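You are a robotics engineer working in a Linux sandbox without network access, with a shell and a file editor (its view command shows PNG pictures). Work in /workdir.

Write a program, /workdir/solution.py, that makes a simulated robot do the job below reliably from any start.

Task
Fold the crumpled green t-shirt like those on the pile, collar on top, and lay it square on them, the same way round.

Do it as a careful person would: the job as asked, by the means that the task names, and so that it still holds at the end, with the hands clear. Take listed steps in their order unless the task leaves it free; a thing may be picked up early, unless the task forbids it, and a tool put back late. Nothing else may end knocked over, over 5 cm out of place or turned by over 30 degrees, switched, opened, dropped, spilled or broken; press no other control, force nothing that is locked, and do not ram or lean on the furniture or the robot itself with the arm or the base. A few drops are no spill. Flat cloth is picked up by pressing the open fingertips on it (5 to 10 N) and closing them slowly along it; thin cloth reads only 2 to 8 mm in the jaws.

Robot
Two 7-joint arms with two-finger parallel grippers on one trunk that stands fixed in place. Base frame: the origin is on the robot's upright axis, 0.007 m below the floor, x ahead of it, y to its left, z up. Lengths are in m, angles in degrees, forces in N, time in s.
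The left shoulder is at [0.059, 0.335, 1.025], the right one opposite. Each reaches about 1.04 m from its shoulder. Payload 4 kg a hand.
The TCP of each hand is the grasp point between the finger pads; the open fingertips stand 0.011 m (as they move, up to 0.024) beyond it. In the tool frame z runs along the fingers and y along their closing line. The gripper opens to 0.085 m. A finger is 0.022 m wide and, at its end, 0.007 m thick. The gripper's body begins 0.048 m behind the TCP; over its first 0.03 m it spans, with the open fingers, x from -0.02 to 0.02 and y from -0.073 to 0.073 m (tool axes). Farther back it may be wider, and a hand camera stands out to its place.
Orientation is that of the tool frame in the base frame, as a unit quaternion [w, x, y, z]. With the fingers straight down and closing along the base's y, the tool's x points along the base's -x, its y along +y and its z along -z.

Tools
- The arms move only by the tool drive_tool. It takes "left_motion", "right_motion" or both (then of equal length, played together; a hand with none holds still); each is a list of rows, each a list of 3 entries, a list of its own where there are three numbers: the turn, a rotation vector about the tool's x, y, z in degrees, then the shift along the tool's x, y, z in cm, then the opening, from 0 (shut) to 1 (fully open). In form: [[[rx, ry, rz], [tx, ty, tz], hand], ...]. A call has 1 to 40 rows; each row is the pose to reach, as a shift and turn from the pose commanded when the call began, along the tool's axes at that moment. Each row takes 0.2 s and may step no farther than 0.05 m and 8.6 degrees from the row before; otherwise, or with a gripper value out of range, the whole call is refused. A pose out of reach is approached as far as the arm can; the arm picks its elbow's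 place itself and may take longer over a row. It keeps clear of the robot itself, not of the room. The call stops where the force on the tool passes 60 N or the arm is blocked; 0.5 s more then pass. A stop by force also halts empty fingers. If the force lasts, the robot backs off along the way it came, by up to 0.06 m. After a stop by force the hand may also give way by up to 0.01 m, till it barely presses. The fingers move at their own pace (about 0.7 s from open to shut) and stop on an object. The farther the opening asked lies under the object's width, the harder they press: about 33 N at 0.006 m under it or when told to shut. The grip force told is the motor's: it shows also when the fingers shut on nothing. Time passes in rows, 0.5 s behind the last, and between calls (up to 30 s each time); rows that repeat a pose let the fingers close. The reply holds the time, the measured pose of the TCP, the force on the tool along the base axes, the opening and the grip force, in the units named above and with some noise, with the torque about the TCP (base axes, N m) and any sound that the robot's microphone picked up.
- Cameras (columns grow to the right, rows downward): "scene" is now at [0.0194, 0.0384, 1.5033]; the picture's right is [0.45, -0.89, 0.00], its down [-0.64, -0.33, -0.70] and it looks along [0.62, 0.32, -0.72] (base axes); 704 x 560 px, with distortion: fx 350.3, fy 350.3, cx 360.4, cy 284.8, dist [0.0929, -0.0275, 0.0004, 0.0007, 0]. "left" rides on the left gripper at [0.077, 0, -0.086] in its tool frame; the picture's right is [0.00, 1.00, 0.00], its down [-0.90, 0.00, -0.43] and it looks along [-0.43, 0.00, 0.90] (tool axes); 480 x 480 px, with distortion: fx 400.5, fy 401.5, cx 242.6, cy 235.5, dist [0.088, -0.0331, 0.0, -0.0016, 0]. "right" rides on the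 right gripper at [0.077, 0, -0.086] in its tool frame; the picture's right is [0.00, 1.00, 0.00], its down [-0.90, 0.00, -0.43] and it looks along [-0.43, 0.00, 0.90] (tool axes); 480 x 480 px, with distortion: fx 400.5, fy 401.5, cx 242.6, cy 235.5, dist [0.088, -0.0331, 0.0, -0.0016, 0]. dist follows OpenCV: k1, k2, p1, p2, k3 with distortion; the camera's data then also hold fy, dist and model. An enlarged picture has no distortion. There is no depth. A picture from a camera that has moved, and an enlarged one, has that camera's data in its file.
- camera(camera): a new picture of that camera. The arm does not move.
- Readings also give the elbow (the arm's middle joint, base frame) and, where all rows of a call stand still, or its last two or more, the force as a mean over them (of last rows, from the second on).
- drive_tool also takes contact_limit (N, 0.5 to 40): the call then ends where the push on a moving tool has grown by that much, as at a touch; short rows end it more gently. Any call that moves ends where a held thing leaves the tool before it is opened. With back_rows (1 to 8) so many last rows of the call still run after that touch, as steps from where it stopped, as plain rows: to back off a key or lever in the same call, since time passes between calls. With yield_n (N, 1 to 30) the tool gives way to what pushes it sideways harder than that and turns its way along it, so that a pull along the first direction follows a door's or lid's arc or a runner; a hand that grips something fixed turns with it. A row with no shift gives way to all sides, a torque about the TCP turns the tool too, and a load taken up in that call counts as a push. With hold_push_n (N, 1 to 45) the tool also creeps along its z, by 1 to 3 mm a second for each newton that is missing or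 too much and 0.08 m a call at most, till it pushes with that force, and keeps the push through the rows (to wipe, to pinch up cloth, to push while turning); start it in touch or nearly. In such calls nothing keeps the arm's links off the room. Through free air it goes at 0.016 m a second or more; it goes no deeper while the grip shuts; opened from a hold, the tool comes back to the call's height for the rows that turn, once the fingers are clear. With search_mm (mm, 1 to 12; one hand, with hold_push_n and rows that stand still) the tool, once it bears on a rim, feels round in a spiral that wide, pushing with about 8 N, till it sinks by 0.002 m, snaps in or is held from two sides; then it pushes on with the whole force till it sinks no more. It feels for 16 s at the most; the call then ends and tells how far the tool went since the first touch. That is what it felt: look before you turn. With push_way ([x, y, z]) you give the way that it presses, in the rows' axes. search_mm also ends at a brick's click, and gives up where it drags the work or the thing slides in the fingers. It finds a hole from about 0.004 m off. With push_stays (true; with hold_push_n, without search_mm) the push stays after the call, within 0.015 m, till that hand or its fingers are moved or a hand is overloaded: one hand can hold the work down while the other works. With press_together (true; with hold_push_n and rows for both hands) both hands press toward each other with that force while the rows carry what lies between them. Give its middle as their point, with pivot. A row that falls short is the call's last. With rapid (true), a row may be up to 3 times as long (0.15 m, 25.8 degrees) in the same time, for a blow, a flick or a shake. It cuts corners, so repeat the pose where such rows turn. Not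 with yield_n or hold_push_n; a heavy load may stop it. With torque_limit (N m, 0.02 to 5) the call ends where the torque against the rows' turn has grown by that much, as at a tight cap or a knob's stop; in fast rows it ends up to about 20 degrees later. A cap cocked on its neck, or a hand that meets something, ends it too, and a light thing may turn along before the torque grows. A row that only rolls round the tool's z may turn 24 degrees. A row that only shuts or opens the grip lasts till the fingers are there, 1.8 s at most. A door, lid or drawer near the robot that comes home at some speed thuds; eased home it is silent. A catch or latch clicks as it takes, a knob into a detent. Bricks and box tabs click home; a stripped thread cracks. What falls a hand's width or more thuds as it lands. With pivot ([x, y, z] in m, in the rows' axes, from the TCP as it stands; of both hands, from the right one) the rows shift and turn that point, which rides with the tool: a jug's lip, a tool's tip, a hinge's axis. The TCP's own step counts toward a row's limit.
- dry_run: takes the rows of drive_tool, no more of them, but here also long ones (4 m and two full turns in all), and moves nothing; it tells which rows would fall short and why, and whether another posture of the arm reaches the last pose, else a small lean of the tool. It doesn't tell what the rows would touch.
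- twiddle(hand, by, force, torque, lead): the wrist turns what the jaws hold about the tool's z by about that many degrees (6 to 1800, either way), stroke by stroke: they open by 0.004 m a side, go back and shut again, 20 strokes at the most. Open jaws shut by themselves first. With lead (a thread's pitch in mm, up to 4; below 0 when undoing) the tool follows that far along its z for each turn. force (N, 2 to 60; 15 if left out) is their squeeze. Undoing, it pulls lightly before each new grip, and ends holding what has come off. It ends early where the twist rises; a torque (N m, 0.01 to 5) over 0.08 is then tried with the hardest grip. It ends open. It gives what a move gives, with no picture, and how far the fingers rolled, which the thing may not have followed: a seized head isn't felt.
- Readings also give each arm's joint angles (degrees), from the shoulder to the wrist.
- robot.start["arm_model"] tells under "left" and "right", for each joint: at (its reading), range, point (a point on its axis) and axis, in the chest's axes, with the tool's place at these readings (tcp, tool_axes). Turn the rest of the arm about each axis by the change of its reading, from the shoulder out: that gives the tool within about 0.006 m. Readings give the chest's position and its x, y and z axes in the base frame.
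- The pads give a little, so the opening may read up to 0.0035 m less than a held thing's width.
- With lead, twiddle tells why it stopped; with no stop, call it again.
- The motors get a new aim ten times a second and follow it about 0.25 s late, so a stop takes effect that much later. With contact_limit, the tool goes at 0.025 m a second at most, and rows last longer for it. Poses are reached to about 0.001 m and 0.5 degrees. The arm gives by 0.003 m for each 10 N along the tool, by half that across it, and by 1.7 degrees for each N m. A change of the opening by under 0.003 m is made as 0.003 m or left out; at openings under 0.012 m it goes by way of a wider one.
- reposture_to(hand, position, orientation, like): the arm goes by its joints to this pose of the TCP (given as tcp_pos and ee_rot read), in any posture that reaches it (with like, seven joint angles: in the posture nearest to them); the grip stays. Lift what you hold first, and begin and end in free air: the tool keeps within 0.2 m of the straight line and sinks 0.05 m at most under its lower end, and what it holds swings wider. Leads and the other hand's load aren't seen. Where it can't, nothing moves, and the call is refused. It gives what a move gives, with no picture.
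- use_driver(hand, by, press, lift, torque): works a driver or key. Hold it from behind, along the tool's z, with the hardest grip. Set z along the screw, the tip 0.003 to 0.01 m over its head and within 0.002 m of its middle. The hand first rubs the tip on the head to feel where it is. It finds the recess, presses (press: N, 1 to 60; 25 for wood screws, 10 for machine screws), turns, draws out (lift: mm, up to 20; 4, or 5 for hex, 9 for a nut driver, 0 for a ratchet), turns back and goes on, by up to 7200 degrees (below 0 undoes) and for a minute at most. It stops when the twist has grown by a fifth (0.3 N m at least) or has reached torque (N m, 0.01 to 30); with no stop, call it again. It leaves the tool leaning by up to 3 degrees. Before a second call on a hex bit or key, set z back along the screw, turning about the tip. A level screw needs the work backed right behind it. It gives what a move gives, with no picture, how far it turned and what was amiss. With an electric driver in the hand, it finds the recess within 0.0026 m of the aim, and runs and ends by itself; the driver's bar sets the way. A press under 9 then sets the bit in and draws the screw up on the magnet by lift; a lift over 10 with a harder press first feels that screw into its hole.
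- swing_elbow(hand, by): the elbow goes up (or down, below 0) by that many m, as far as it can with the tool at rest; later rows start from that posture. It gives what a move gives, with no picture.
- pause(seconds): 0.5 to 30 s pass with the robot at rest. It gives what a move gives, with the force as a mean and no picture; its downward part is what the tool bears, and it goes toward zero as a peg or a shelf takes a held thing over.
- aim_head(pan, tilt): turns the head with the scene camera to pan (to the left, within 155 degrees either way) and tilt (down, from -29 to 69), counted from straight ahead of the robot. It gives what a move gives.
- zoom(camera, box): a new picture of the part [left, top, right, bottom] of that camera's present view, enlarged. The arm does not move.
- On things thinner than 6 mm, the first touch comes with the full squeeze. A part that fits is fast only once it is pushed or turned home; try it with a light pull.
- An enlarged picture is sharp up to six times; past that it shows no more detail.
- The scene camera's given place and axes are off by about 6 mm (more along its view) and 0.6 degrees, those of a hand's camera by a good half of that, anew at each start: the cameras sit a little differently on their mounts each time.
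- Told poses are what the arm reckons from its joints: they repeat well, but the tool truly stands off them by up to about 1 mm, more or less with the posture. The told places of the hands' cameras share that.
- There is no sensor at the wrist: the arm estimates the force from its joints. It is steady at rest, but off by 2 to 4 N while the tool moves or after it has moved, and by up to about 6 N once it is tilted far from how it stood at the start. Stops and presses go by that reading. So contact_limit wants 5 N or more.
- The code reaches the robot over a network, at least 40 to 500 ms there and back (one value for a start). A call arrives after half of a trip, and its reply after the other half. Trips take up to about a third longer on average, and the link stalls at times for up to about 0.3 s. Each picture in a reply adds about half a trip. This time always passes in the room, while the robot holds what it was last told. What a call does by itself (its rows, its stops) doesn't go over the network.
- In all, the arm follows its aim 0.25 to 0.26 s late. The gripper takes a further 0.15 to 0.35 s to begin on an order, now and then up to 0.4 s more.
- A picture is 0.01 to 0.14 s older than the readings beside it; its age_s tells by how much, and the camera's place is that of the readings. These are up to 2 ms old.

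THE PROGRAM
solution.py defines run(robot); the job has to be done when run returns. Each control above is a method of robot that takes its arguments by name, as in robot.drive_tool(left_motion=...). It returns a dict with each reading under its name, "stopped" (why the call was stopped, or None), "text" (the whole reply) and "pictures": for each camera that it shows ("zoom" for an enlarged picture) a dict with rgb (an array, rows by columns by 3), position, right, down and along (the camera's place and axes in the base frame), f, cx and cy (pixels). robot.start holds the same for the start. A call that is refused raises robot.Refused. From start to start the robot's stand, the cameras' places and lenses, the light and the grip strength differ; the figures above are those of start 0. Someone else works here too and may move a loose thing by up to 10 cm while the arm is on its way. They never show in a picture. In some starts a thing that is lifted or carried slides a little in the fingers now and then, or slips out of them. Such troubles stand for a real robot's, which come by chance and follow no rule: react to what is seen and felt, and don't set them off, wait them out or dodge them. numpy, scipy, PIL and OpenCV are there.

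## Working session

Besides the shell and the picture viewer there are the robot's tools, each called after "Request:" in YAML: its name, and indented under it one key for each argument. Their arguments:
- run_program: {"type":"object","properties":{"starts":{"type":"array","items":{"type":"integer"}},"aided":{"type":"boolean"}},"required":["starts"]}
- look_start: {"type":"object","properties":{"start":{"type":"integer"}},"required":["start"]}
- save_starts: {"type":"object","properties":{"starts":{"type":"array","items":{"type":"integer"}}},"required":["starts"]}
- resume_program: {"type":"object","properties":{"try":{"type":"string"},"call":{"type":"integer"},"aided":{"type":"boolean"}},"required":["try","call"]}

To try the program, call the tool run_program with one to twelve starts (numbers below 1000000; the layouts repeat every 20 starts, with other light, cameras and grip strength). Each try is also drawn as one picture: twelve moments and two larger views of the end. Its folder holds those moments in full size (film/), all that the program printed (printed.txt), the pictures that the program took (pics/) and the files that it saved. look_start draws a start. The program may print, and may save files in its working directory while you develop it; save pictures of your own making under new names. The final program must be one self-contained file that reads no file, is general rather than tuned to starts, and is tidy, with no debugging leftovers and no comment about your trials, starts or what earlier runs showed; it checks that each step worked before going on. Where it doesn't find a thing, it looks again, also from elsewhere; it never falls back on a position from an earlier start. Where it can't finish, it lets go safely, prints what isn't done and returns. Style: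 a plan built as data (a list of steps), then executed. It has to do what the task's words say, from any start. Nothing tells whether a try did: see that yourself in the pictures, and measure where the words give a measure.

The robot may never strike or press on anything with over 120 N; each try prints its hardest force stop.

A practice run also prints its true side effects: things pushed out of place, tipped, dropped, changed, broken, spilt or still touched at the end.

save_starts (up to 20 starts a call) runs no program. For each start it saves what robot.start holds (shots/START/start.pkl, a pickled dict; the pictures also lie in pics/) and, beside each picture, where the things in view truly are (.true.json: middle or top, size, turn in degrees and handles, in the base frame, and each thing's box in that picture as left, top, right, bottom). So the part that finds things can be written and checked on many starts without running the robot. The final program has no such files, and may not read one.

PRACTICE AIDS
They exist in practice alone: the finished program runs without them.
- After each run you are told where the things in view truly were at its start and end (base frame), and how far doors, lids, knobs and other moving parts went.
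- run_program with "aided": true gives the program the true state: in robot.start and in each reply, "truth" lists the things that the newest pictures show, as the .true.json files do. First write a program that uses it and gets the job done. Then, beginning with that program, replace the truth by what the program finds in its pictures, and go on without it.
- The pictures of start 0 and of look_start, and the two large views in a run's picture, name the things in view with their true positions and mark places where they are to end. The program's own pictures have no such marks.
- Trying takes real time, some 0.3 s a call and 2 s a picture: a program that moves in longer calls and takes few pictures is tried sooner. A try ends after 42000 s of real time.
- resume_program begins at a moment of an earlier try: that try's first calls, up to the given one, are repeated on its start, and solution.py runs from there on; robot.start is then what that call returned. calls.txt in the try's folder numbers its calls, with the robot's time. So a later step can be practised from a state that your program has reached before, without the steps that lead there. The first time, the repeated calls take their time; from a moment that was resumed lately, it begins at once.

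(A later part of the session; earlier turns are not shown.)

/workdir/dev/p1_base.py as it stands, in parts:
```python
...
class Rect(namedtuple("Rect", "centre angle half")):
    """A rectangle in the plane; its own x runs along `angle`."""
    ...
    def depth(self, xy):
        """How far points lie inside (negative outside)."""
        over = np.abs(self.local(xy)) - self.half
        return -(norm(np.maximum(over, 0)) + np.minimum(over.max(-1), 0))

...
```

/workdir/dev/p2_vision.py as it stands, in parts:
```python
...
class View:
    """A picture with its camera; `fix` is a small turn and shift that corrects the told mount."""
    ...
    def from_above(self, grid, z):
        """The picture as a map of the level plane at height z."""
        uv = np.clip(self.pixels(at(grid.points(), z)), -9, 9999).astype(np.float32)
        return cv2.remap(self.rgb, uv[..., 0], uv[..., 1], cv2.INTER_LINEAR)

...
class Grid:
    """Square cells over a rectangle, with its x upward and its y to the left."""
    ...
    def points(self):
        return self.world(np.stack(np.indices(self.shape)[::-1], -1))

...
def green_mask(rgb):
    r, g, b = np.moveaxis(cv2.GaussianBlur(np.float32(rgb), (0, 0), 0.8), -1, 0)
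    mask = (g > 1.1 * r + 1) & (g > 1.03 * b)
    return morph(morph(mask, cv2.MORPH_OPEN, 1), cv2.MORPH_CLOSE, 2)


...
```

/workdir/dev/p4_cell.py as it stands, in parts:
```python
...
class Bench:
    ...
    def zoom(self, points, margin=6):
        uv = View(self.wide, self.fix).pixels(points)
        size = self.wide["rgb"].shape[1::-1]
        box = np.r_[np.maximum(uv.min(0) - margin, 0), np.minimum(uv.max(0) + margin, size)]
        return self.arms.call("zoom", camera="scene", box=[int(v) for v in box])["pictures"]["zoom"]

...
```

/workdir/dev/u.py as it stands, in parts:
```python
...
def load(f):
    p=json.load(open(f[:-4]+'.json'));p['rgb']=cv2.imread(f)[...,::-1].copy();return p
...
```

```bash
cd /workdir/dev; cat e7.py; cat dbg.py
```

```text
VAR = {}
def lane(b):
    mids = Grid(b.table, 0.02).points().reshape(-1, 1, 2)
    d = 0.27 * toward(np.arange(30., 151, 5))
    ends = {h: mids + SIDE[h] * d for h in HANDS}
    cost = 0
    for h in HANDS:
        cost = cost + lean_needed(h, ends[h], b.z) + 0.4 * lean_needed(h, mids - 0.7 * SIDE[h] * d, b.z + 0.54) + 1000 * np.maximum(0.13 - b.room(ends[h]), 0) + 300 * np.maximum(0.45 - norm(ends[h] - ARM_AXIS[h]), 0)
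    i = np.unravel_index(np.argmin(cost), cost.shape)
    return {h: ends[h][i] for h in HANDS}

def sharpest(loop, k=8):
    return np.sum((loop - (np.roll(loop, k, 0) + np.roll(loop, -k, 0)) / 2) * normals(loop, k), -1)

def inward(s, p, d):
    pts = s.grid.points()[s.mask]; c = pts[norm(pts - p) < 0.05].mean(0)
    return p + d * unit(c - p)

def SHOW(name, s, frame=None, poly=PATTERN, spots=(), text=""):
    g = Grid(Rect((s.outline.min(0) + s.outline.max(0)) / 2, s.grid.rect.angle, np.array([.28, .3]) * (0.6 if name.startswith("package") else 1)), 0.001 * (0.6 if name.startswith("package") else 1)); im = s.view.from_above(g, VAR["z"] + 0.004)
    if frame is not None:
        for p in resample(frame.world(poly), 0.012): cv2.circle(im, tuple(int(v) for v in g.pixels(p)), 1, (255, 255, 255), -1)
    for p in spots: cv2.circle(im, tuple(int(v) for v in g.pixels(p)), 4, (255, 0, 0), -1)
    cv2.putText(im, text, (5, im.shape[0] - 10), 0, .8, (255, 255, 0), 2)
    SAVE(name, im)

def drape_way(held, trail, length, drag=0.0, end=0.012):
    """held: two points; trail: unit vector toward where the cloth lies."""
    return np.array([at(held + trail * off, z) for off, z in ((length + drag + 0.01, length + 0.025), (drag + 0.03, end + 0.02), (0.0, end))])

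def rounded(s, radius):
    n = normals(s.outline, 4); ray = at(s.outline, VAR["z"]) - s.view.eye
    t = np.sum(ray[:, :2] * n, -1) / -ray[:, 2]
    return s.outline - n * (radius * (t + np.hypot(1, t) - 1) - 0.004 * t)[:, None]

def open_up(b, s):
    arms, ends = b.arms, lane(b)
    facing = np.sum(normals(s.outline, 8) * unit(s.view.eye[:2] - s.outline), -1)
    q = inward(s, s.outline[np.argmax(sharpest(s.outline) + 0.02 * np.minimum(facing, 0))], 0.015)
    h = min(HANDS, key=lambda h: norm(q - ARM_AXIS[h]))
    SHOW("heap", s, spots=[q])
    for i in range(5):
        b.pinch({h: b.easy_pose(h, q, b.z)}, s.outline.mean(0))
        if i: b.let_go(OTHER[h]); b.park(OTHER[h])
        A = ends[OTHER[h]] + 0.06 * unit(ends[h] - ends[OTHER[h]])
        P = lambda xy, z: Pose(at(xy, b.z + z), float(azimuth(h, xy)), np.zeros(2), 0.)
        shake = [{h: P(A, z), "speed": 0.65} for z in (0.62, 0.49, 0.62, 0.49, 0.62, 0.53)] * VAR["shake"]
        arms.move({h: shifted(arms.pose[h], 0.04 * UP), "speed": GENTLE}, {h: P(A, 0.54), "speed": 0.33}, *shake, {"rows": 2}, {h: P(ends[h], 0.03)})
        s = b.look(np.array(list(ends.values())) + [[.09, .09], [-.09, -.09]])
        loop = rounded(s, 0.005)
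        d = norm(loop - arms.pose[h].tip[:2]); LOG("rope length", d.max(), d.min())
        q = inward(s, loop[np.argmax(d + 2 * sharpest(s.outline) - (d < d.max() - 0.04))], 0.015); h = OTHER[h]
        SHOW("rope", s, spots=[q], text="%.3f" % d.max())
        if d.max() > 0.425: break
    held = arms.pose[OTHER[h]]
    grip = Grip(0.0, HANDS, {h: b.easy_pose(h, q, b.z), OTHER[h]: held})
    half = norm(at(q, b.z) - held.tip) / 2 + 0.004
    pair = np.array([[0, half], [0, -half]])
    lays = [Lay(drape_way(pair, np.array([k, 0]), 0.28, 0.03), np.array([[0, .25], [0, -.25], [k * .29, .12], [k * .29, -.12], [-k * .03, 0]]), [[(np.array([[k * .265, e * .08], [0, e * half]]), ANY_WAY)] for e in (1, -1)]) for k in (1., -1.)]
    return b.carry(s, b.plan_carry([grip], 0.15 * UP, lays))[0]

def shows_print(s, frame):
    chest = s.grid.filled(frame.world(CHEST.corners()))
    inner = morph(ndimage.binary_fill_holes(s.mask), cv2.MORPH_ERODE, 4) & chest
    red = s.image[..., 0].astype(float)
    area = np.sum(inner & ~s.mask & (red > 1.7 * np.median(red[s.mask]))) * s.grid.cell ** 2
    LOG("print area cm2", area * 1e4)
    return area > 2e-4


CREASE = np.array([[-0.047, 0.095], [-0.416, 0.095]])
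WAIST = both_sides(np.array([-0.228, 0.14]))
SHORT = np.array([[-0.047, 0.095], [-0.21, 0.095]])
def corner_spot(s, frame, corner):
    local = SHIRT.near(s.outline, frame, corner)
    out = turned(unit(corner - [-0.2, 0.0] if corner[0] > -0.3 else np.sign(corner)), local.angle)
    tip = s.outline[np.argmin(norm(s.outline - local.world(corner) - 0.08 * out))]
    return inward(s, tip, 0.016), norm(tip - frame.world(corner))

def hull(points):
    return cv2.approxPolyDP(cv2.convexHull(np.float32(points)), 0.008, True)[:, 0]

def spread(b, s, m, up, used):
    choices = []
    for kind, pair, extra in (("side", np.array([SLEEVE, HEM]), 0), ("side", np.array([SLEEVE, HEM]) * MIRROR, 0), ("hem", both_sides(HEM), 0.03 + 0.1 * (not up) - (used[-1:] == ["sleeves"])), ("sleeves", both_sides(SLEEVE), 0.06 - 0.14 * (VAR["plan"] == "F" and not used))):
        spots, misses = zip(*(corner_spot(s, m.frame, c) for c in pair))
        choices.append((sum(misses) + extra + 0.02 * used.count(kind), kind, pair, np.array(spots)))
    LOG("misses", np.array([c[0] for c in choices]))
    for miss, kind, pair, spots in sorted(choices, key=lambda c: c[0]):
        if miss > 0.2: break
        if not up: pair = pair * MIRROR
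        along = unit(pair[0] - pair[1]); trail = turned(along, 90.0); trail *= np.sign(trail @ ([-0.25, 0] - pair[0]))
        sep = min(norm(pair[0] - pair[1]) - VAR["slack"] - 0.012 * (kind != "side"), norm(spots[0] - spots[1]) + 0.02 * (kind != "hem"))
        held = pair.mean(0) + 0.015 * trail + np.array([[0.5], [-0.5]]) * along * sep
        length = np.max((PATTERN - held[0]) @ trail)
        nexts = [(both_sides(HEM), ANY_WAY)] if kind == "sleeves" and (up or VAR["plan"] == "V") else [(WAIST, ROUGHLY)] if VAR["plan"] != "V" else [(CREASE, SQUARELY), (CREASE * MIRROR, SQUARELY)]
        if kind == "side": nexts = [max(nexts, key=lambda p: p[0].mean(0) @ trail)]
        depth = (SHIRT.loop - held[0]) @ trail
        cover = hull(SHIRT.loop[(depth < length - 0.03 * (kind == "side") + 0.001) & (depth > -0.03)])
        lays = [Lay(drape_way(held, trail, length, drag, 0.012 if up else 0.025), cover, [nexts], lambda *_, cost=cost + more: cost, tilt=tilt)
                for drag, cost in ((VAR["drag"], 0), (-0.01, 25)) for tilt, more in (((0, 0),) if up else ((40, 0), (0, 60)))]
        rise = at(0.5 * (s.outline.mean(0) - spots.mean(0)), 0.25)
        try:
            plan = b.plan_carry(b.pair_grips(spots, ANY_WAY, VAR["sgap"]), rise, lays)
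        except Setback:
            LOG("no plan for", kind); continue
        used.append(kind); LOG("hold", kind, "sep", sep, norm(spots[0] - spots[1]))
        SHOW("open", s, m.frame, spots=spots, text="%.2f up %d" % (m.score, up))
        return b.carry(s, plan)
    raise Setback("cannot spread")

def clipped(x=-1, y=1):
    grid = Grid(Rect(np.array([-0.2, 0]), 0.0, np.array([.3, .3])), 0.001); p = grid.points()
    loop = grid.outline(grid.filled(PATTERN) & (p[..., 0] > x) & (p[..., 1] * np.sign(y) < abs(y)))
    return cv2.approxPolyDP(np.float32(loop), 0.002, True)[:, 0].astype(float)

def edge(frame, loop, start, way):
    own = frame.local(loop) - start
    near = own[np.abs(own @ turned(way, 90.0)) < 0.012] @ way
    return start + np.median(near[near > near.max() - 0.03]) * np.asarray(way)

def half_fold(b, s, m):
    spots = []
    for k in (1, -1):
        f = SHIRT.near(s.outline, m.frame, np.array([-0.22, 0.15 * k]), 0.16)
        e = edge(f, s.outline, np.array([-0.238, 0]), [0, k]); LOG("waist edge", e)
        spots.append(f.world([-0.228, e[1] - 0.014 * k]))
    spots = np.array(spots); gap = VAR["hgap"]
    SHOW("flat", s, m.frame, spots=spots, text="%.2f" % m.score)
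    half = min(norm(spots[0] - spots[1]) / 2 + 0.004, 0.143)
    held = both_sides(np.array([-0.223 + gap / 2, half])); shape = clipped(x=-0.223)
    lay = Lay(drape_way(held, np.array([1.0, 0]), 0.228 - gap / 2, VAR["hdrag"]), shape, [[(SHORT * f, SQUARELY)] for f in (1, MIRROR)], speed=0.12, tilt=VAR["tilt"])
    s, frame = b.carry(s, b.plan_carry(b.pair_grips(spots, ROUGHLY, gap), at(np.zeros(2), 0.23), [lay, lay._replace(tilt=0, wish=lambda *_: 30)]), 0.004)
    m = Pattern(shape, both_sides(NECK, np.array([-0.223, 0.153]))).find(s.outline)
    LOG("half", m.score, frame.local(m.frame.centre), wrap(m.frame.angle - frame.angle))
    f = SHIRT.near(s.outline, m.frame if norm(m.frame.centre - frame.centre) < 0.06 else frame, np.array([-0.03, 0]), 0.07)
    loop = rounded(s, 0.008); choices = []
    for flip in (np.ones(2), MIRROR):
        e = edge(f, loop, np.array([-0.1, 0.095]) * flip, [-1, 0])
        spots = f.world(np.array([SHORT[0] * flip, e + [0.013, 0]]))
        err = np.mean(cKDTree(s.outline).query(f.world(SHIRT.loop[(SHIRT.loop[:, 0] > -0.21) & (SHIRT.loop[:, 1] * flip[1] > 0.06)]))[0])
        grips = b.pair_grips(spots, SQUARELY, VAR["cgap"]); LOG("short", e, err, [g.cost for g in grips])
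        if grips: choices.append((err, flip, spots, grips))
    _, flip, spots, grips = min(choices, key=lambda c: c[0])
    SHOW("half", s, f, shape, spots)
    return zigzag(b, s, grips, spots, flip, VAR["cgap"] / 2)

def zigzag(b, s, grips, spots, flip, p, name="package"):
    w = 0.091; H = 0.19 - p; c = VAR["comp"]
    sep = norm(spots[0] - spots[1]) + 0.003
    xs = np.array([SHORT[0, 0], SHORT[0, 0] - sep])
    stages = [(-w + 0.165 - c, H + 0.17), (-w - c + 0.155, H + 0.155), (-w - 0.02 - c, H - 0.02), (-w - 0.02 - c + 0.01, H - 0.025), (w - p - 0.02, 0.028), (w - p, 0.014)]
    way = np.array([[[x, y * flip[1], z] for x in xs] for y, z in stages])
    box = Rect(np.array([-0.112, 0]), 0.0, np.array([0.113, 0.095]))
    lay = Lay(way, box.corners(), [[(way[-1, :, :2], SQUARELY)]], speed=0.07, tilt=VAR["tilt"])
    s, frame = b.carry(s, b.plan_carry(grips, at(0.1 * unit(s.outline.mean(0) - spots.mean(0)), 0.25), [lay, lay._replace(tilt=0, wish=lambda *_: 30)]), 0.006)
    loop = frame.local(rounded(s, 0.012)) * flip
    LOG(name, "x", loop[:, 0].min(), loop[:, 0].max(), "y", [(round(loop[np.abs(loop[:, 0] - x) < .01, 1].min(), 3), round(loop[np.abs(loop[:, 0] - x) < .01, 1].max(), 3)) for x in (-.05, -.1, -.15, -.19)])
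    if TRUTH: LOG("   own", frame.local(np.array(TRUTH["shirt"]["own_corners"] + [TRUTH["shirt"]["neck"]])).T * flip[:, None], "top", TRUTH["shirt"]["top_z"] - b.z)
    SHOW(name, s, frame, box.corners(), frame.world(way[-1, :, :2]), text="%.3f x %.3f h %.3f" % (*np.ptp(loop, axis=0), TRUTH["shirt"]["top_z"] - b.z if TRUTH else 0))
    return s, frame, flip

def edge_zigzag(b, s, f, flip, turn_over, name):
    loop = rounded(s, 0.01)
    fold = edge(f, loop, np.array([-0.1, 0.06]) * flip, [-1, 0])[0]
    spots = f.world(np.array([edge(f, loop, np.array([x, 0]), [0, flip[1]]) + [dx, -VAR["einset"] * flip[1]] for x, dx in ((-0.055, 0.008), (fold + 0.028, -0.013))]))
    SHOW("half", s, f, spots=spots)
    return zigzag(b, s, b.pair_grips(spots, SQUARELY, 0.04), spots, flip * (MIRROR if turn_over else 1), 0.02, name)

def plan_v(b, s, m):
    choices = []
    for flip in (np.ones(2), MIRROR):
        pair = CREASE * flip
        frames = [SHIRT.near(s.outline, m.frame, p) for p in pair]
        spots = np.array([f.world(p) for f, p in zip(frames, pair)])
        errs = [np.mean(cKDTree(s.outline).query(f.world(SHIRT.loop[norm(SHIRT.loop - p) < 0.09]))[0]) for f, p in zip(frames, pair)]
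        grips = b.pair_grips(spots, SQUARELY, VAR["cgap"])
        LOG("crease errs", errs, [g.cost for g in grips], norm(spots[0] - spots[1]))
        if grips: choices.append((sum(errs), flip, spots, grips))
    _, flip, spots, grips = min(choices, key=lambda c: c[0])
    SHOW("flat", s, m.frame, spots=spots, text="%.2f" % m.score)
    p = VAR["cgap"] / 2; flip = flip * MIRROR
    sep = min(norm(spots[0] - spots[1]) + 0.02, 0.377)
    held = np.array([[CREASE[0, 0], 0.093 - p], [CREASE[0, 0] - sep, 0.093 - p]]) * flip
    shape = clipped(y=0.093 * flip[1]); hem = np.array([[-0.414, 0.077], [-0.414, -0.143]]) * flip
    lay = Lay(drape_way(held, np.array([0, -flip[1]]), 0.343 - p, 0.02), shape, [[(hem, ROUGHLY)], [(hem + [0.36, 0], ANY_WAY)], [(SHORT * flip, SQUARELY)]], speed=0.14, tilt=30)
    s, frame = b.carry(s, b.plan_carry(grips, at(0.1 * unit(s.outline.mean(0) - spots.mean(0)), 0.25), [lay, lay._replace(tilt=0, wish=lambda *_: 30)]))
    P = Pattern(shape, both_sides(NECK)); m = P.find(s.outline)
    LOG("side", m.score, frame.local(m.frame.centre), wrap(m.frame.angle - frame.angle))
    frame = m.frame if norm(m.frame.centre - frame.centre) < 0.06 else frame
    spots = np.array([P.near(s.outline, frame, q, 0.05).world(q) for q in hem])
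    top = P.near(s.outline, frame, np.array([-0.05, 0]), 0.12)
    SHOW("side", s, top, shape, spots)
    half = norm(spots[0] - spots[1]) + 0.003
    pair = lambda x, z: at(top.world(np.array([[x, 0.077], [x, 0.077 - half]]) * flip), b.z + z)
    way = np.array([at(spots, b.z + 0.015), pair(-0.38, 0.04), pair(-0.225, 0.14), pair(-0.08, 0.04), pair(-0.05, 0.018)])
    grip = b.pair_grips(spots, ROUGHLY, 0.03)[0]
    legs = b.lay_legs(grip, way, Lay(None, None, speed=0.13, tilt=30))
    if not b.can_run(legs): legs = b.lay_legs(grip, way, Lay(None, None, speed=0.13))
    b.pinch(grip.poses, s.outline.mean(0), 0.004)
    b.put_down(legs[1:])
    shape = clipped(-0.223, 0.093 * flip[1])
    if hasattr(b.arms.robot, "painter"): b.arms.robot.painter(top.world(shape))
    s = b.look(top.world(shape))
    return edge_zigzag(b, s, SHIRT.near(s.outline, top, np.array([-0.1, -0.15]) * flip, 0.1), flip, True, "package")

def ready(s, m):
    tree = cKDTree(s.outline)
    err = lambda p, r: np.mean(tree.query(SHIRT.near(s.outline, m.frame, p, 0.1).world(SHIRT.loop[norm(SHIRT.loop - p) < r]))[0])
    neck = err(np.array([-0.02, 0]), 0.11); waist = [err(np.array([-0.25, y]), 0.04) for y in (.15, -.15)]
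    hem = [np.mean(tree.query(m.frame.world(np.array([[-0.43, y * k] for y in (0.03, 0.07, 0.11)])))[0]) for k in (1, -1)]
    corner = [err(HEM * f, 0.08) for f in (1, MIRROR)]
    LOG("ready", np.array([neck]), np.array(waist), np.array(hem), np.array(corner))
    return neck < 0.007 and min(hem) < 0.02 and max(hem) < 0.04 and min(corner) < 0.012 and (max(waist) < 0.018 or VAR["plan"] == "V")

def rest(b):
    arms = b.arms
    for h in HANDS: arms.pose[h] = arms.measured(h, 0.0 if arms.width(h) < 0.015 else 0.04)
    holding = [h for h in HANDS if 0.0008 < arms.width(h) < 0.015]
    if len(holding) == 1: b.park(OTHER[holding[0]])
    if holding:
        high = min(arms.pose[h].tip[2] for h in holding) - b.z - 0.02
        mid = np.mean([arms.pose[h].tip[:2] for h in holding], 0); ends = lane(b)
        goal = np.mean([ends[h] for h in holding], 0)
        if high > 0: arms.move({h: shifted(arms.pose[h], at(goal - mid, -high), lean=np.zeros(2)) for h in holding})
        b.let_go(*holding)
    b.park()

STARTS = [1, 2, 5, 10, 13, 14, 19, 15, 0, 3, 12, 7]
def job(robot):
    k = STARTS.index(START)
    VAR.update(plan="SVFSVFVFSFFV"[k], shake=k % 2, cgap=[0.04, 0.03][k // 2 % 2], hgap=[0.03, 0.04][k // 3 % 2], sgap=[0.04, 0.03][k // 2 % 2], slack=[0.03, 0.018][k % 2], drag=0.05,
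               hdrag=[0.0, 0.04][k // 2 % 2], tilt=[25, 0][k // 3 % 2], comp=0.02, einset=[0.008, 0.018][k % 2]); LOG(VAR)
    b = Bench(robot); b.survey(); VAR["z"] = b.z
    LOG("survey", b.z, b.pile_top, b.pile, b.table, len(b.sightings))
    DUMP("bench", dict(z=b.z, pile_top=b.pile_top, pile=tuple(b.pile), table=tuple(b.table), fix=b.fix))
    s, used = b.look(), []
    while b.arms.state["clock"] < 260:
        m = SHIRT.find(s.outline); up = shows_print(s, m.frame); cover = signed_area(s.outline) / signed_area(PATTERN)
        LOG("match", m.score, "up", up, "cover", cover)
        try:
            if m.score < 0.45 or cover < 0.4:
                s = open_up(b, s)
            elif up and m.score > 0.9 and cover > 0.8 and ready(s, m):
                break
            else:
                s, frame = spread(b, s, m, up, used)
                if used[-1] == "sleeves":
                    P = Pattern(np.vstack([HALF_PATTERN[-4:], HALF_PATTERN[:-5:-1] * MIRROR]), both_sides(HEM, ARMPIT)); m = P.find(s.outline)
                    LOG("flopped", m.score, frame.local(m.frame.centre), wrap(m.frame.angle - frame.angle))
                    if norm(m.frame.centre - frame.centre) > 0.1: m = Match(frame, 0)
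                    if not up and VAR["plan"] != "V" and m.score > 0.6: break
                    s, frame = spread(b, s, m, True, used)
        except Setback as e:
            LOG("SETBACK", e); rest(b); s = b.look()
            if "cannot" in str(e): s = open_up(b, s)
    else:
        SHOW("last", s, m.frame); return
    s, frame, flip = (half_fold if VAR["plan"] != "V" else plan_v)(b, s, m)
    if b.arms.state["clock"] < 270: edge_zigzag(b, s, frame, flip, False, "package2")

def run(robot):
    try:
        job(robot)
    except Exception as e:
        LOG(_tb.format_exc()); print(repr(e)[:100])

# ---- development logging
import time as _time, json as _json, pickle as _pickle, traceback as _tb
np.set_printoptions(precision=3, suppress=True, linewidth=220, **({'legacy': '1.25'} if np.__version__ >= '2' else {}))
_logf = open("log.txt", "w")
def LOG(*a):
    print(*a, file=_logf, flush=True)
_call = Arms.call
_N = [0]; TRUTH = {}
def _logged(self, control, **k):
    t = _time.time(); c = self.state["clock"]
    r = _call(self, control, **k); _N[0] += 1
    hs = [h for h in HANDS if h + "_motion" in k or k.get("hand") == h]
    n = len(k[hs[0] + "_motion"]) if control == "drive_tool" else 0
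    opt = {a: b for a, b in k.items() if not a.endswith("_motion")} if control == "drive_tool" else ""
    LOG("#%d t=%.0f %s rows %d real %.0f sim %.1f %s %s" % (_N[0], self.state["clock"], control, n, _time.time() - t, self.state["clock"] - c, opt or "", (r.get("stopped") or "")[:70]))
    for h in hs:
        m = self.measured(h, 0)
        LOG("     ", h[0], m.tip, "hd %.0f ln %.0f" % (m.heading, norm(m.lean)), "w %.4f" % r[h + "_width"], "F", r[h + "_wrist_force"], "g", r[h + "_gripper_force"], "j", [round(j) for j in r[h + "_joint angles"]])
    for line in r.get("text", "").split("\n"):
        if line and not line.startswith(("clock", "left", "right", "chest", "head", "stopped", "pictures", "taken")) and "of its own" not in line: LOG("      >", line[:200])
    for x in r.get("truth") or []:
        if x["name"] == "green t-shirt" and control in ("zoom", "camera"):
            TRUTH["shirt"] = x; LOG("      truth", x["own_corners"], x["neck"], x["lies_open"], x["top_z"], {a: b for a, b in x.items() if a not in ("own_corners", "neck", "lies_open", "top_z", "name", "box", "centre", "corners")} or "")
    return r
Arms.call = _logged
def SAVE(name, im):
    cv2.imwrite("d%03d_%s.jpg" % (_N[0], name), np.ascontiguousarray(im[..., ::-1]), [cv2.IMWRITE_JPEG_QUALITY, 92])
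def DUMP(name, obj):
    _pickle.dump(obj, open("k%03d_%s.pkl" % (_N[0], name), "wb"))

_move = Arms.move
def _moved(self, *legs, **k):
    r = _move(self, *legs, **k)
    e = {h[0]: np.round(1000 * (self.measured(h, 0).tip - self.pose[h].tip)) for h in HANDS}
    if max(norm(v) for v in e.values()) > 3: LOG("      err mm", e)
    return r
Arms.move = _moved
import os as _os, re as _re
START = int((_re.findall(r"start(\d+)", _os.getcwd()) or [0])[-1])
```

```bash
cd /workdir/dev; cat fake.py; cat L.py D.py t8.py t9.py t10.py t11.py mont.py; ls /workdir /workdir/tries | head -120
```

```text
"""A kinematic stand-in for catching plain code errors offline: the cloth is painted where it was meant to go."""
import numpy as np, pickle, glob, cv2, json, os, sys, time
from scipy.spatial.transform import Rotation as R
class Fake:
    class Refused(Exception): pass
    def __init__(s, n):
        s.start = pickle.load(open(f'/workdir/shots/{n}/start.pkl', 'rb')); s.st = {k: v for k, v in s.start.items() if k != 'pictures'}; s.st['text'] = ''
        s.truth = json.load(open(f'/workdir/shots/{n}/pics/000_scene.true.json'))['things']; s.z = s.truth[0]['neck'][2] - .003
        s.paint = None
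    def rep(s, **k): return {**s.st, **k}
    def reposture_to(s, hand, position, orientation, like=None):
        s.st[hand + '_tcp_pos'] = position; s.st[hand + '_ee_rot'] = orientation; return s.rep()
    def camera(s, camera): return s.rep(pictures={'scene': s.start['pictures']['scene']})
    def pause(s, seconds): return s.rep()
    def zoom(s, camera, box): return s.rep(pictures={'zoom': s.paint or s.start['pictures']['scene']})
    def drive_tool(s, rapid=False, contact_limit=None, hold_push_n=None, push_way=None, **k):
        json.dumps(k); stop = None
        for h in ('left', 'right'):
            if h + '_motion' not in k: continue
            w, x, y, z = s.st[h + '_ee_rot']; R0 = R.from_quat([x, y, z, w]); p0 = np.array(s.st[h + '_tcp_pos']); pr, Rr = p0, R0
            assert 1 <= len(k[h + '_motion']) <= 40
            for r, t, g in k[h + '_motion']:
                p = p0 + R0.apply(t) / 100; Q = R0 * R.from_rotvec(r, degrees=True); f = 3 if rapid else 1
                if np.linalg.norm(p - pr) > .05 * f or np.degrees((Rr.inv() * Q).magnitude()) > 8.6 * f or not 0 <= g <= 1: raise s.Refused('row')
                pr, Rr = p, Q
                if contact_limit and p[2] < s.z + .08: stop = 'touch'; break
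            x, y, z, w = Q.as_quat(); s.st[h + '_ee_rot'] = [w, x, y, z]; s.st[h + '_tcp_pos'] = p.tolist(); s.st[h + '_width'] = max(g * .085, .008); n = len(k[h + '_motion'])
        s.st['clock'] += .2 * n + .7
        return s.rep(stopped=stop)
def play(n):
    os.makedirs(f'/tmp/fake{os.environ.get("FLIP", 0)}_start{n}', exist_ok=True); os.chdir(f'/tmp/fake{os.environ.get("FLIP", 0)}_start{n}'); os.system('rm -f *')
    g = {}; exec(compile(open('/workdir/solution.py').read(), '/workdir/solution.py', 'exec'), g)
    f = Fake(int(n)); B = g['Bench']; g['DUMP'] = lambda *a: None
    def survey(b):
        for h in g['HANDS']: b.arms.straighten(h)
        b.z = f.z; b.pile_top = f.z + .041
        b.wide = f.start['pictures']['scene']; f.b = b
        heap = np.array(f.truth[0]['centre'][:2]); k = np.array(f.truth[0]['corners']); a = float(g['bearing'](k[0] - k[2])) - 65.8
        T = f.T = g['Rect'](heap, a, None); pc = T.world([-.018, -.373])
        b.table = g['Rect'](T.world([0.0975, 0.024]), a, np.array([.3125, .631])); b.pile = g['Rect'](pc, a + 1.5, np.array([.111, .092]))
        paint(heap + .1 * g['toward'](np.arange(0., 360, 72)))
    def paint(poly, frame=None):
        pic = dict(f.start['pictures']['scene']); im = np.zeros_like(pic['rgb']) + np.uint8([180, 130, 80]); v = g['View'](pic)
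        fill = lambda p, c, z: cv2.fillPoly(im, [np.int32(8 * v.pixels(g['at'](p, z)))], c, cv2.LINE_AA, shift=3)
        fill(f.b.pile.corners(), (50, 100, 70), f.z + .03); fill(poly, (50, 100, 70), f.z + .004)
        if frame is not None: fill(frame.world(g['CHEST']._replace(half=np.array([.015, .05])).corners()), (240, 240, 240), f.z)
        pic['rgb'] = im; f.paint = pic
    f.painter = paint
    look, plan = B.look, B.plan_carry
    def look2(b, *a, **k):
        held = [h for h in g['HANDS'] if b.arms.pose[h].gap == 0]
        if len(held) == 1:
            t = b.arms.pose[held[0]].tip[:2]; d = g['bearing'](np.mean(a[0], 0) - t)
            paint(t + g['turned'](np.array([[0, 0], [.36, -.07], [.46, 0], [.36, .07]]), d))
        return look(b, *a, **k)
    def plan2(b, grips, rise, lays):
        t = time.time(); r = plan(b, grips, rise, lays); fr = r[2]; g['LOG']('plan time %.2f' % (time.time() - t), 'L', *[f.T.local(r[1][i]['left'].tip) for i in (0, 7, -1)], 'R', *[f.T.local(r[1][i]['right'].tip) for i in (0, 7, -1)])
        if len(lays[0].cover) == 5 and lays[0].cover.dtype != np.float32:
            ends = [r[1][-1][h].tip[:2] for h in g['HANDS']][::1 if (int(n) + int(os.environ.get('FLIP', 0))) % 2 else -1]; tr = g['unit'](r[1][-3]['left'].tip[:2] - r[1][-1]['left'].tip[:2])
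            for flip in (1, g['MIRROR']):
                P = np.vstack([g['PATTERN'][-5:], g['PATTERN'][:8]]) * flip
                Q = g['turned'](P - (P[0] + P[-1]) / 2, g['bearing'](ends[0] - ends[1]) - g['bearing'](P[0] - P[-1]))
                if Q.mean(0) @ tr > 0: paint(Q + np.mean(ends, 0) - .02 * tr)
        else: paint(fr.world(g['PATTERN'] if r[3].cover.dtype == np.float32 else r[3].cover), fr)
        return r
    B.survey, B.look, B.plan_carry = survey, look2, plan2
    g['run'](f); print(n, 'clock %.0f' % f.st['clock'])
if __name__ == '__main__':
    for n in sys.argv[1:]: play(n)
import pickle,glob,sys,re,os
_src=''.join(open('/workdir/dev/'+f).read() for f in sorted(os.listdir('/workdir/dev')) if re.match(r'p\d.*\.py$',f))
exec(compile(_src,'parts','exec'))
np.set_printoptions(precision=3,suppress=True,linewidth=200)
def save(f,im): cv2.imwrite(f,np.ascontiguousarray(im[...,::-1]) if im.ndim==3 else im)
def tile(ims,cols):
    h=max(i.shape[0] for i in ims); w=max(i.shape[1] for i in ims)
    o=np.zeros((h*((len(ims)+cols-1)//cols),w*cols,3),np.uint8)
    for k,i in enumerate(ims): o[k//cols*h:k//cols*h+i.shape[0],k%cols*w:k%cols*w+i.shape[1]]=i
    return o
from L import *
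def sights(pat):
    for f in sorted(glob.glob('/workdir/runs/'+pat+'/k*_look.pkl'), key=lambda f:(f.split('/')[-2],f)):
        d=os.path.dirname(f); B=pickle.load(open(glob.glob(d+'/k*_bench.pkl')[0],'rb'))
        pic,fix,area,z,tr=pickle.load(open(f,'rb'))[:5]
        b=Bench.__new__(Bench); b.z=z; b.pile=Rect(*B['pile']); b.pile_top=B['pile_top']; b.table=Rect(*B['table']); b.fix=fix
        view,grid=View(pic,fix),Grid(Rect(*area),0.0015); image=view.from_above(grid,z+0.004)
        m=patches(green_mask(image)&~grid.filled(b.pile_shadow(view)),0.01/grid.cell**2)[0]
        yield d.split('/')[-1]+':'+f.split('/')[-1][1:4], b, Sight(view,grid,image,m,grid.outline(m)), tr.get('shirt')
from D import *
def print_mask(image, mask, cell):
    inner = morph(morph(ndimage.binary_fill_holes(mask), cv2.MORPH_CLOSE, 0.012 / cell), cv2.MORPH_ERODE, 0.004 / cell)
    colour = np.float32(image); cloth = np.median(colour[mask], 0)
    return inner & (colour[..., 0] > 1.9 * cloth[0]) & (colour[..., 2] > 1.55 * cloth[2]) & (colour[..., 0] > 0.85 * colour[..., 1])
ims=[]
for n,b,s,t in sights('012_*'):
    p=print_mask(s.image,s.mask,s.grid.cell); a=p.sum()*s.grid.cell**2*1e4
    if a>0.3:
        pts=s.view.relevel(s.grid.points()[p],b.z+.004,b.z+.007); m=SHIRT.find(s.outline); f=SHIRT.near(s.outline,m.frame,np.array([-.03,0]),.07)
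        w,v=np.linalg.eigh(np.cov(pts.T)); ax=v[:,0]; ax=ax*np.sign(ax@(np.array(t['neck'][:2])-pts.mean(0)))
        print(n,'area %.1f'%a,'neck rel',Rect(pts.mean(0),bearing(ax),None).local(np.array(t['neck'])),'sd',np.sqrt(w),'in pattern',f.local(pts.mean(0)),'%.0f'%wrap(bearing(ax)-f.angle),'%.2f'%m.score)
import json
for d in sorted(glob.glob('/workdir/runs/012_*')):
    B=pickle.load(open(glob.glob(d+'/k*_bench.pkl')[0],'rb')); f=sorted(glob.glob(d+'/pics/*zoom.png'))[3]
    j=json.load(open(f[:-3]+'json')); j['rgb']=cv2.imread(f)[...,::-1]; pile=Rect(*B['pile'])
    try: view=View(j,B['fix'])
    except Exception: print(j.keys()); break
    g=Grid(pile._replace(half=pile.half-.01),.0015); im=view.from_above(g,B['pile_top']); p=print_mask(im,green_mask(im),g.cell); pts=pile.local(g.points()[p]); w,v=np.linalg.eigh(np.cov(pts.T))
    print(d[-8:],'area %.1f'%(p.sum()*g.cell**2*1e4),pts.mean(0)-[pile.half[0],0],np.sqrt(w),'%.1f'%wrap(bearing(v[:,0]),180),2*pile.half,'%.3f'%(B['pile_top']-B['z']))
from D import *
import json
ims=[]
for d in sorted(glob.glob('/workdir/runs/012_*')):
    B=pickle.load(open(glob.glob(d+'/k*_bench.pkl')[0],'rb')); f=sorted(glob.glob(d+'/pics/*zoom.png'))[3]
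    j=json.load(open(f[:-3]+'json')); j['rgb']=cv2.imread(f)[...,::-1]; pile=Rect(*B['pile'])
    view=View(j,B['fix'])
    g=Grid(pile._replace(half=np.array([.18,.16])),.001); im=view.from_above(g,B['pile_top']); m=patches(green_mask(im),100)[0]
    for p in resample(pile.corners(),.01): cv2.circle(im,tuple(int(v) for v in g.pixels(p)),1,(255,255,255),-1)
    for p in g.outline(m): cv2.circle(im,tuple(int(v) for v in g.pixels(p)),0,(255,0,0),-1)
    cv2.putText(im,d[-7:],(5,20),0,.6,(255,255,0),1); ims.append(im)
save('/tmp/m.jpg',tile(ims,6))
from D import *
import json
ims=[]
for d in sorted(glob.glob('/workdir/runs/012_*')):
    B=pickle.load(open(glob.glob(d+'/k*_bench.pkl')[0],'rb'))
    L=open(d+'/log.txt').read().split('\n'); tips=[]
    for i,l in enumerate(L):
        m=re.match(r"\s+([lr]) \[([^\]]*)\] hd (\S+) ln (\S+)",l)
        if m: last=m
        if re.match(r'#\d+ t=\d+ zoom',l) and len(tips)<3: tips.append(last)
    out=[]
    for f,m in zip(sorted(glob.glob(d+'/pics/*zoom.png')),tips):
        j=json.load(open(f[:-3]+'json')); j['rgb']=np.ascontiguousarray(cv2.imread(f)[...,::-1]); v=View(j)
        pose=Pose(np.array(m[2].split(),float),float(m[3]),float(m[4])*toward(float(m[3])),0)
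        px=find_fingertip(v,pose.tip,tool_turn(pose)); e=v.pixels(pose.tip); im=j['rgb'].copy()
        cv2.circle(im,tuple(int(x) for x in e),4,(0,0,255),-1)
        if px is not None: cv2.circle(im,tuple(int(x) for x in px),4,(255,0,0),-1); out.append(np.round(np.degrees((px-e)/j['f']),2))
        im=cv2.getRectSubPix(im,(300,300),tuple(e)); im=cv2.resize(im,(210,210)); cv2.putText(im,d[-7:],(5,20),0,.6,(255,255,0),1); ims.append(im)
    print(d[-7:],out,np.degrees(B['fix'][:3]),B['fix'][3:])
save('/tmp/m.jpg',tile(ims,9))
from D import *
P={'012_start14':('048','057',[[.658,.156],[.647,-.127]]),'012_start1':('057','066',[[.595,-.053],[.853,-.164]]),'012_start10':('057','066',[[.581,-.068],[.843,-.166]]),'012_start5':('062','072',[[.694,.104],[.643,-.172]])}
ims=[]
for d,(a,c,p) in P.items():
    for n,b,s,t in sights(d):
        k=np.array(t['own_corners'])[:,:2]; nk=np.array(t['neck'][:2])
        if n.endswith(a):
            ax=turned(unit(k[0]-k[1]),90.); ax*=np.sign(ax@(nk-k[0])); f=Rect(k[:2].mean(0),bearing(ax),None)
            own=f.local(s.outline)
            print(n,'pinch',f.local(np.array(p)).ravel(),'neck',f.local(nk),'tips',f.local(k[2:]).ravel(),'hemw %.3f'%norm(k[0]-k[1]),'hem outline',np.array([own[np.abs(own[:,1]-y)<.01,0].min() for y in (-.12,-.06,0,.06,.12)]))
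        if n.endswith(c):
            ax=turned(unit(k[0]-k[1]),90.); ax*=np.sign(ax@(nk-s.outline.mean(0))); f=Rect(nk+.021*ax,bearing(ax),None); own=f.local(s.outline)
            print(n,'hem',f.local(k[:2]).ravel(),'fold',np.array([own[np.abs(own[:,1]-y)<.01,0].min() for y in (-.12,-.06,0,.06,.12)]),'top',np.array([own[np.abs(own[:,1]-y)<.008,0].max() for y in (-.12,-.054,0,.054,.12)]), 'view',bearing(f.local(s.view.eye)))
            g=Grid(Rect(f.world([-.11,0]),f.angle,np.array([.16,.28])),.0006); im=s.view.from_above(g,b.z+.004)
            for q in list(k)+[nk]: cv2.circle(im,tuple(int(v) for v in g.pixels(q)),4,(255,0,0),-1)
            for q in resample(f.world(PATTERN),.012): cv2.circle(im,tuple(int(v) for v in g.pixels(q)),1,(255,255,255),-1)
            ims.append(im)
save('/tmp/m.jpg',tile(ims,2))
import sys,re
from PIL import Image, ImageDraw
out,cols,h=sys.argv[1],int(sys.argv[2]),int(sys.argv[3])
ims=[]
for f in sys.argv[4:]:
    i=Image.open(f).convert('RGB'); i=i.resize((int(i.width*h/i.height),h),Image.LANCZOS)
    s=re.findall(r'start(\d+)',f)
    ImageDraw.Draw(i).text((3,3),(s[-1]+' ' if s else '')+f.split('/')[-1][:-4],fill=(255,255,0)); ims.append(i)
if cols>100:
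    rows=[[]]
    for i in ims:
        if rows[-1] and sum(j.width for j in rows[-1])+i.width>cols: rows.append([])
        rows[-1].append(i)
else: rows=[ims[i:i+cols] for i in range(0,len(ims),cols)]
W=max(sum(i.width for i in r) for r in rows)
o=Image.new('RGB',(W,h*len(rows)))
for k,r in enumerate(rows):
    x=0
    for i in r: o.paste(i,(x,k*h)); x+=i.width
o.save(out); print(o.size)
/workdir:
dev
pics
runs
shots
solution.py
start0ls: cannot access '/workdir/tries': No such file or directory
```

```bash
cd /workdir/runs; ls; ls 012_start1; python /workdir/dev/mont.py /tmp/m.jpg 1900 300 012_start1/d*.jpg 012_start10/d*.jpg
```

```text
002_start14
003_start14
005_start0
005_start14
005_start19
005_start5
006_start0
006_start1
006_start10
006_start12
006_start13
006_start14
006_start15
006_start16
006_start2
006_start3
006_start5
006_start7
007_start0
007_start1
007_start10
007_start12
007_start13
007_start14
007_start15
007_start19
007_start2
007_start3
007_start5
007_start7
008_start0
008_start1
008_start10
008_start11
008_start12
008_start13
008_start14
008_start19
008_start2
008_start3
008_start5
008_start7
009_start0
009_start1
009_start14
009_start2
009_start3
009_start5
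009_start7
010_start1
011_start2
012_start0
012_start1
012_start10
012_start12
012_start13
012_start14
012_start15
012_start19
012_start2
012_start3
012_start5
012_start7
calls.txt
d018_heap.jpg
d023_rope.jpg
d030_rope.jpg
d035_air.jpg
d039_open.jpg
d044_air.jpg
d048_open.jpg
d053_air.jpg
d057_flat.jpg
d062_air.jpg
d066_half.jpg
d071_air.jpg
d075_half.jpg
d075_package.jpg
d080_air.jpg
d084_package2.jpg
film
film.png
k017_bench.pkl
k018_look.pkl
k023_look.pkl
k030_look.pkl
k039_look.pkl
k048_look.pkl
k057_look.pkl
k066_look.pkl
k075_look.pkl
k084_look.pkl
log.txt
pics
printed.txt
solution.py
(1767, 2100)
```

View /tmp/m.jpg

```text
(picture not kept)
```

```bash
cd /workdir/runs; python /workdir/dev/mont.py /tmp/m.jpg 2000 230 012_start14/d*.jpg 012_start5/d*.jpg 012_start12/d*.jpg 012_start3/d*.jpg
```

```text
(1845, 2070)
```

View /tmp/m.jpg

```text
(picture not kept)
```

```bash
cd /workdir/dev; cat e6.py; grep -v "^      truth" ../runs/011_start2/log.txt | cut -c1-190 | head -60; cat ../runs/011_start2/printed.txt | head -20
```

```text
def piles(b, name):
    r = b.arms.call("camera", camera="scene")
    t = sorted([x for x in r["truth"] if x["name"].startswith("folded")], key=lambda x: -x["centre"][2])
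    s = name + " " + " | ".join("%s yaw %.0f tilt %s" % (np.round(1000 * np.r_[b.pile.local(np.array(x["centre"])), x["centre"][2] - b.z]), wrap(x["yaw"] + 90 - b.pile.angle), x["tilt"]) for x in t)
    LOG("PILE", s); print(s)
    SAVE(name, View(b.zoom(at(b.pile._replace(half=b.pile.half + .1).corners(), b.pile_top))).rgb)

def job(robot):
    k = [1, 2, 5, 14, 19, 15, 0, 3, 7, 16].index(START)
    b = Bench(robot); b.survey(); arms = b.arms
    piles(b, "start")
    h = min(HANDS, key=lambda h: norm(b.pile.centre - ARM_AXIS[h]))
    force = [2, 5, 12][k % 3]
    spot = b.pile.world([-0.0, 0.06] if k < 6 else [-0.06, 0.05])
    pose = b.pinch_poses(h, spot, None, 0.05, b.pile_top)[0][1]
    pose = shifted(pose, (corner_drop(pose) + 0.004) * UP + tip_shortening(pose.gap) * finger_axis(pose.lean))
    b.go({h: shifted(pose, 0.02 * UP)}); arms.locate(h); arms.move({h: pose}, speed=0.03)
    down = tool_turn(pose).inv().apply(-UP).tolist()
    arms.move({h: pose, "rows": 5}, {h: shifted(pose, at(turned([0, 0.04], b.pile.angle), 0))}, speed=0.03, hold_push_n=force, push_way=down)
    print("force", force, arms.force(h))
    arms.locate(h); b.park(); piles(b, "dragged")
    if k < 6:
        spot = b.pile.world([0, -0.125])
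        pose = within_reach(h, Pose(at(spot, b.z + 0.002), b.pile.angle - 90, np.zeros(2), 0.085))
        b.go({h: shifted(pose, 0.02 * UP)}); arms.locate(h); arms.move({h: pose}, speed=0.03)
        arms.move({h: shifted(pose, at(turned([0, 0.1], b.pile.angle), 0))}, speed=[0.05, 0.1, 0.2][k % 3])
        arms.move({h: shifted(arms.pose[h], at(turned([0, -0.02], b.pile.angle), 0))})
        b.park(); piles(b, "pushed")

def run(robot):
    try:
        job(robot)
    except Exception as e:
        LOG(_tb.format_exc()); print(repr(e)[:100])
wall 969 985grep: ../runs/011_start2/log.txt: No such file or directory
```

```bash
cd /workdir/dev; cat > t12.py <<'E'
from D import *
import json
for d in sorted(glob.glob('/workdir/runs/012_*')):
    B=pickle.load(open(glob.glob(d+'/k*_bench.pkl')[0],'rb')); f=sorted(glob.glob(d+'/pics/*zoom.png'))[3]
    j=json.load(open(f[:-3]+'json')); j['rgb']=cv2.imread(f)[...,::-1]; pile=Rect(*B['pile'])
    view=View(j,B['fix'])
    g=Grid(pile._replace(half=pile.half+.08),.0015); im=np.float32(view.from_above(g,B['pile_top'])); m=green_mask(im); inn=pile.depth(g.points())>.02
    cl=np.median(im[m&inn],0); r=im[...,0]
    top=im[inn&(r>np.percentile(r[inn],97))].mean(0); mid=im[inn&(r>np.percentile(r[inn],91))&(r<np.percentile(r[inn],93))].mean(0)
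    wood=np.median(im[~m&(pile.depth(g.points())<-.04)],0)
    print(d[-8:],cl,top.round(),mid.round(),wood,'B/R print %.2f mid %.2f wood %.2f'%(top[2]/top[0],mid[2]/mid[0],wood[2]/wood[0]),'R/G %.2f %.2f cloth %.2f'%(top[0]/top[1],mid[0]/mid[1],cl[0]/cl[1]),'Rratio %.1f %.1f'%(top[0]/cl[0],mid[0]/cl[0]))
E
python t12.py
```

```text
2_start0 [ 87. 121. 100.] [226. 221. 202.] [179. 155. 125.] [183. 143. 104.] B/R print 0.89 mid 0.70 wood 0.57 R/G 1.02 1.16 cloth 0.72 Rratio 2.6 2.1
2_start1 [56. 80. 64.] [160. 155. 139.] [120. 109.  90.] [131.  98.  67.] B/R print 0.87 mid 0.75 wood 0.51 R/G 1.03 1.10 cloth 0.70 Rratio 2.9 2.1
_start10 [ 93. 130. 100.] [240. 234. 206.] [185. 161. 123.] [204. 156. 104.] B/R print 0.86 mid 0.66 wood 0.51 R/G 1.02 1.15 cloth 0.72 Rratio 2.6 2.0
_start12 [ 77. 115. 104.] [205. 211. 209.] [158. 152. 141.] [164. 137. 111.] B/R print 1.02 mid 0.90 wood 0.68 R/G 0.97 1.04 cloth 0.67 Rratio 2.7 2.0
_start13 [ 80. 122. 108.] [207. 217. 213.] [158. 167. 156.] [164. 136. 100.] B/R print 1.03 mid 0.99 wood 0.61 R/G 0.95 0.94 cloth 0.66 Rratio 2.6 2.0
_start14 [ 79. 116.  92.] [217. 216. 191.] [173. 165. 137.] [179. 143. 101.] B/R print 0.88 mid 0.79 wood 0.56 R/G 1.01 1.05 cloth 0.68 Rratio 2.7 2.2
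_start15 [ 74. 115. 100.] [196. 205. 199.] [163. 167. 155.] [172. 147. 117.] B/R print 1.01 mid 0.95 wood 0.68 R/G 0.96 0.97 cloth 0.64 Rratio 2.7 2.2
_start19 [ 77. 109.  87.] [211. 205. 184.] [162. 158. 135.] [170. 131.  92.] B/R print 0.87 mid 0.84 wood 0.54 R/G 1.03 1.02 cloth 0.71 Rratio 2.7 2.1
2_start2 [ 84. 116.  90.] [221. 212. 184.] [174. 163. 132.] [180. 138.  93.] B/R print 0.83 mid 0.76 wood 0.52 R/G 1.04 1.07 cloth 0.72 Rratio 2.6 2.1
2_start3 [ 84. 124. 104.] [220. 224. 210.] [167. 162. 141.] [166. 135.  98.] B/R print 0.95 mid 0.84 wood 0.59 R/G 0.98 1.03 cloth 0.68 Rratio 2.6 2.0
2_start5 [58. 83. 72.] [165. 161. 153.] [121. 107.  91.] [128.  95.  70.] B/R print 0.93 mid 0.75 wood 0.55 R/G 1.03 1.13 cloth 0.70 Rratio 2.8 2.1
2_start7 [56. 86. 74.] [149. 157. 150.] [116. 116. 104.] [119.  99.  76.] B/R print 1.00 mid 0.90 wood 0.64 R/G 0.95 1.00 cloth 0.65 Rratio 2.7 2.1
```

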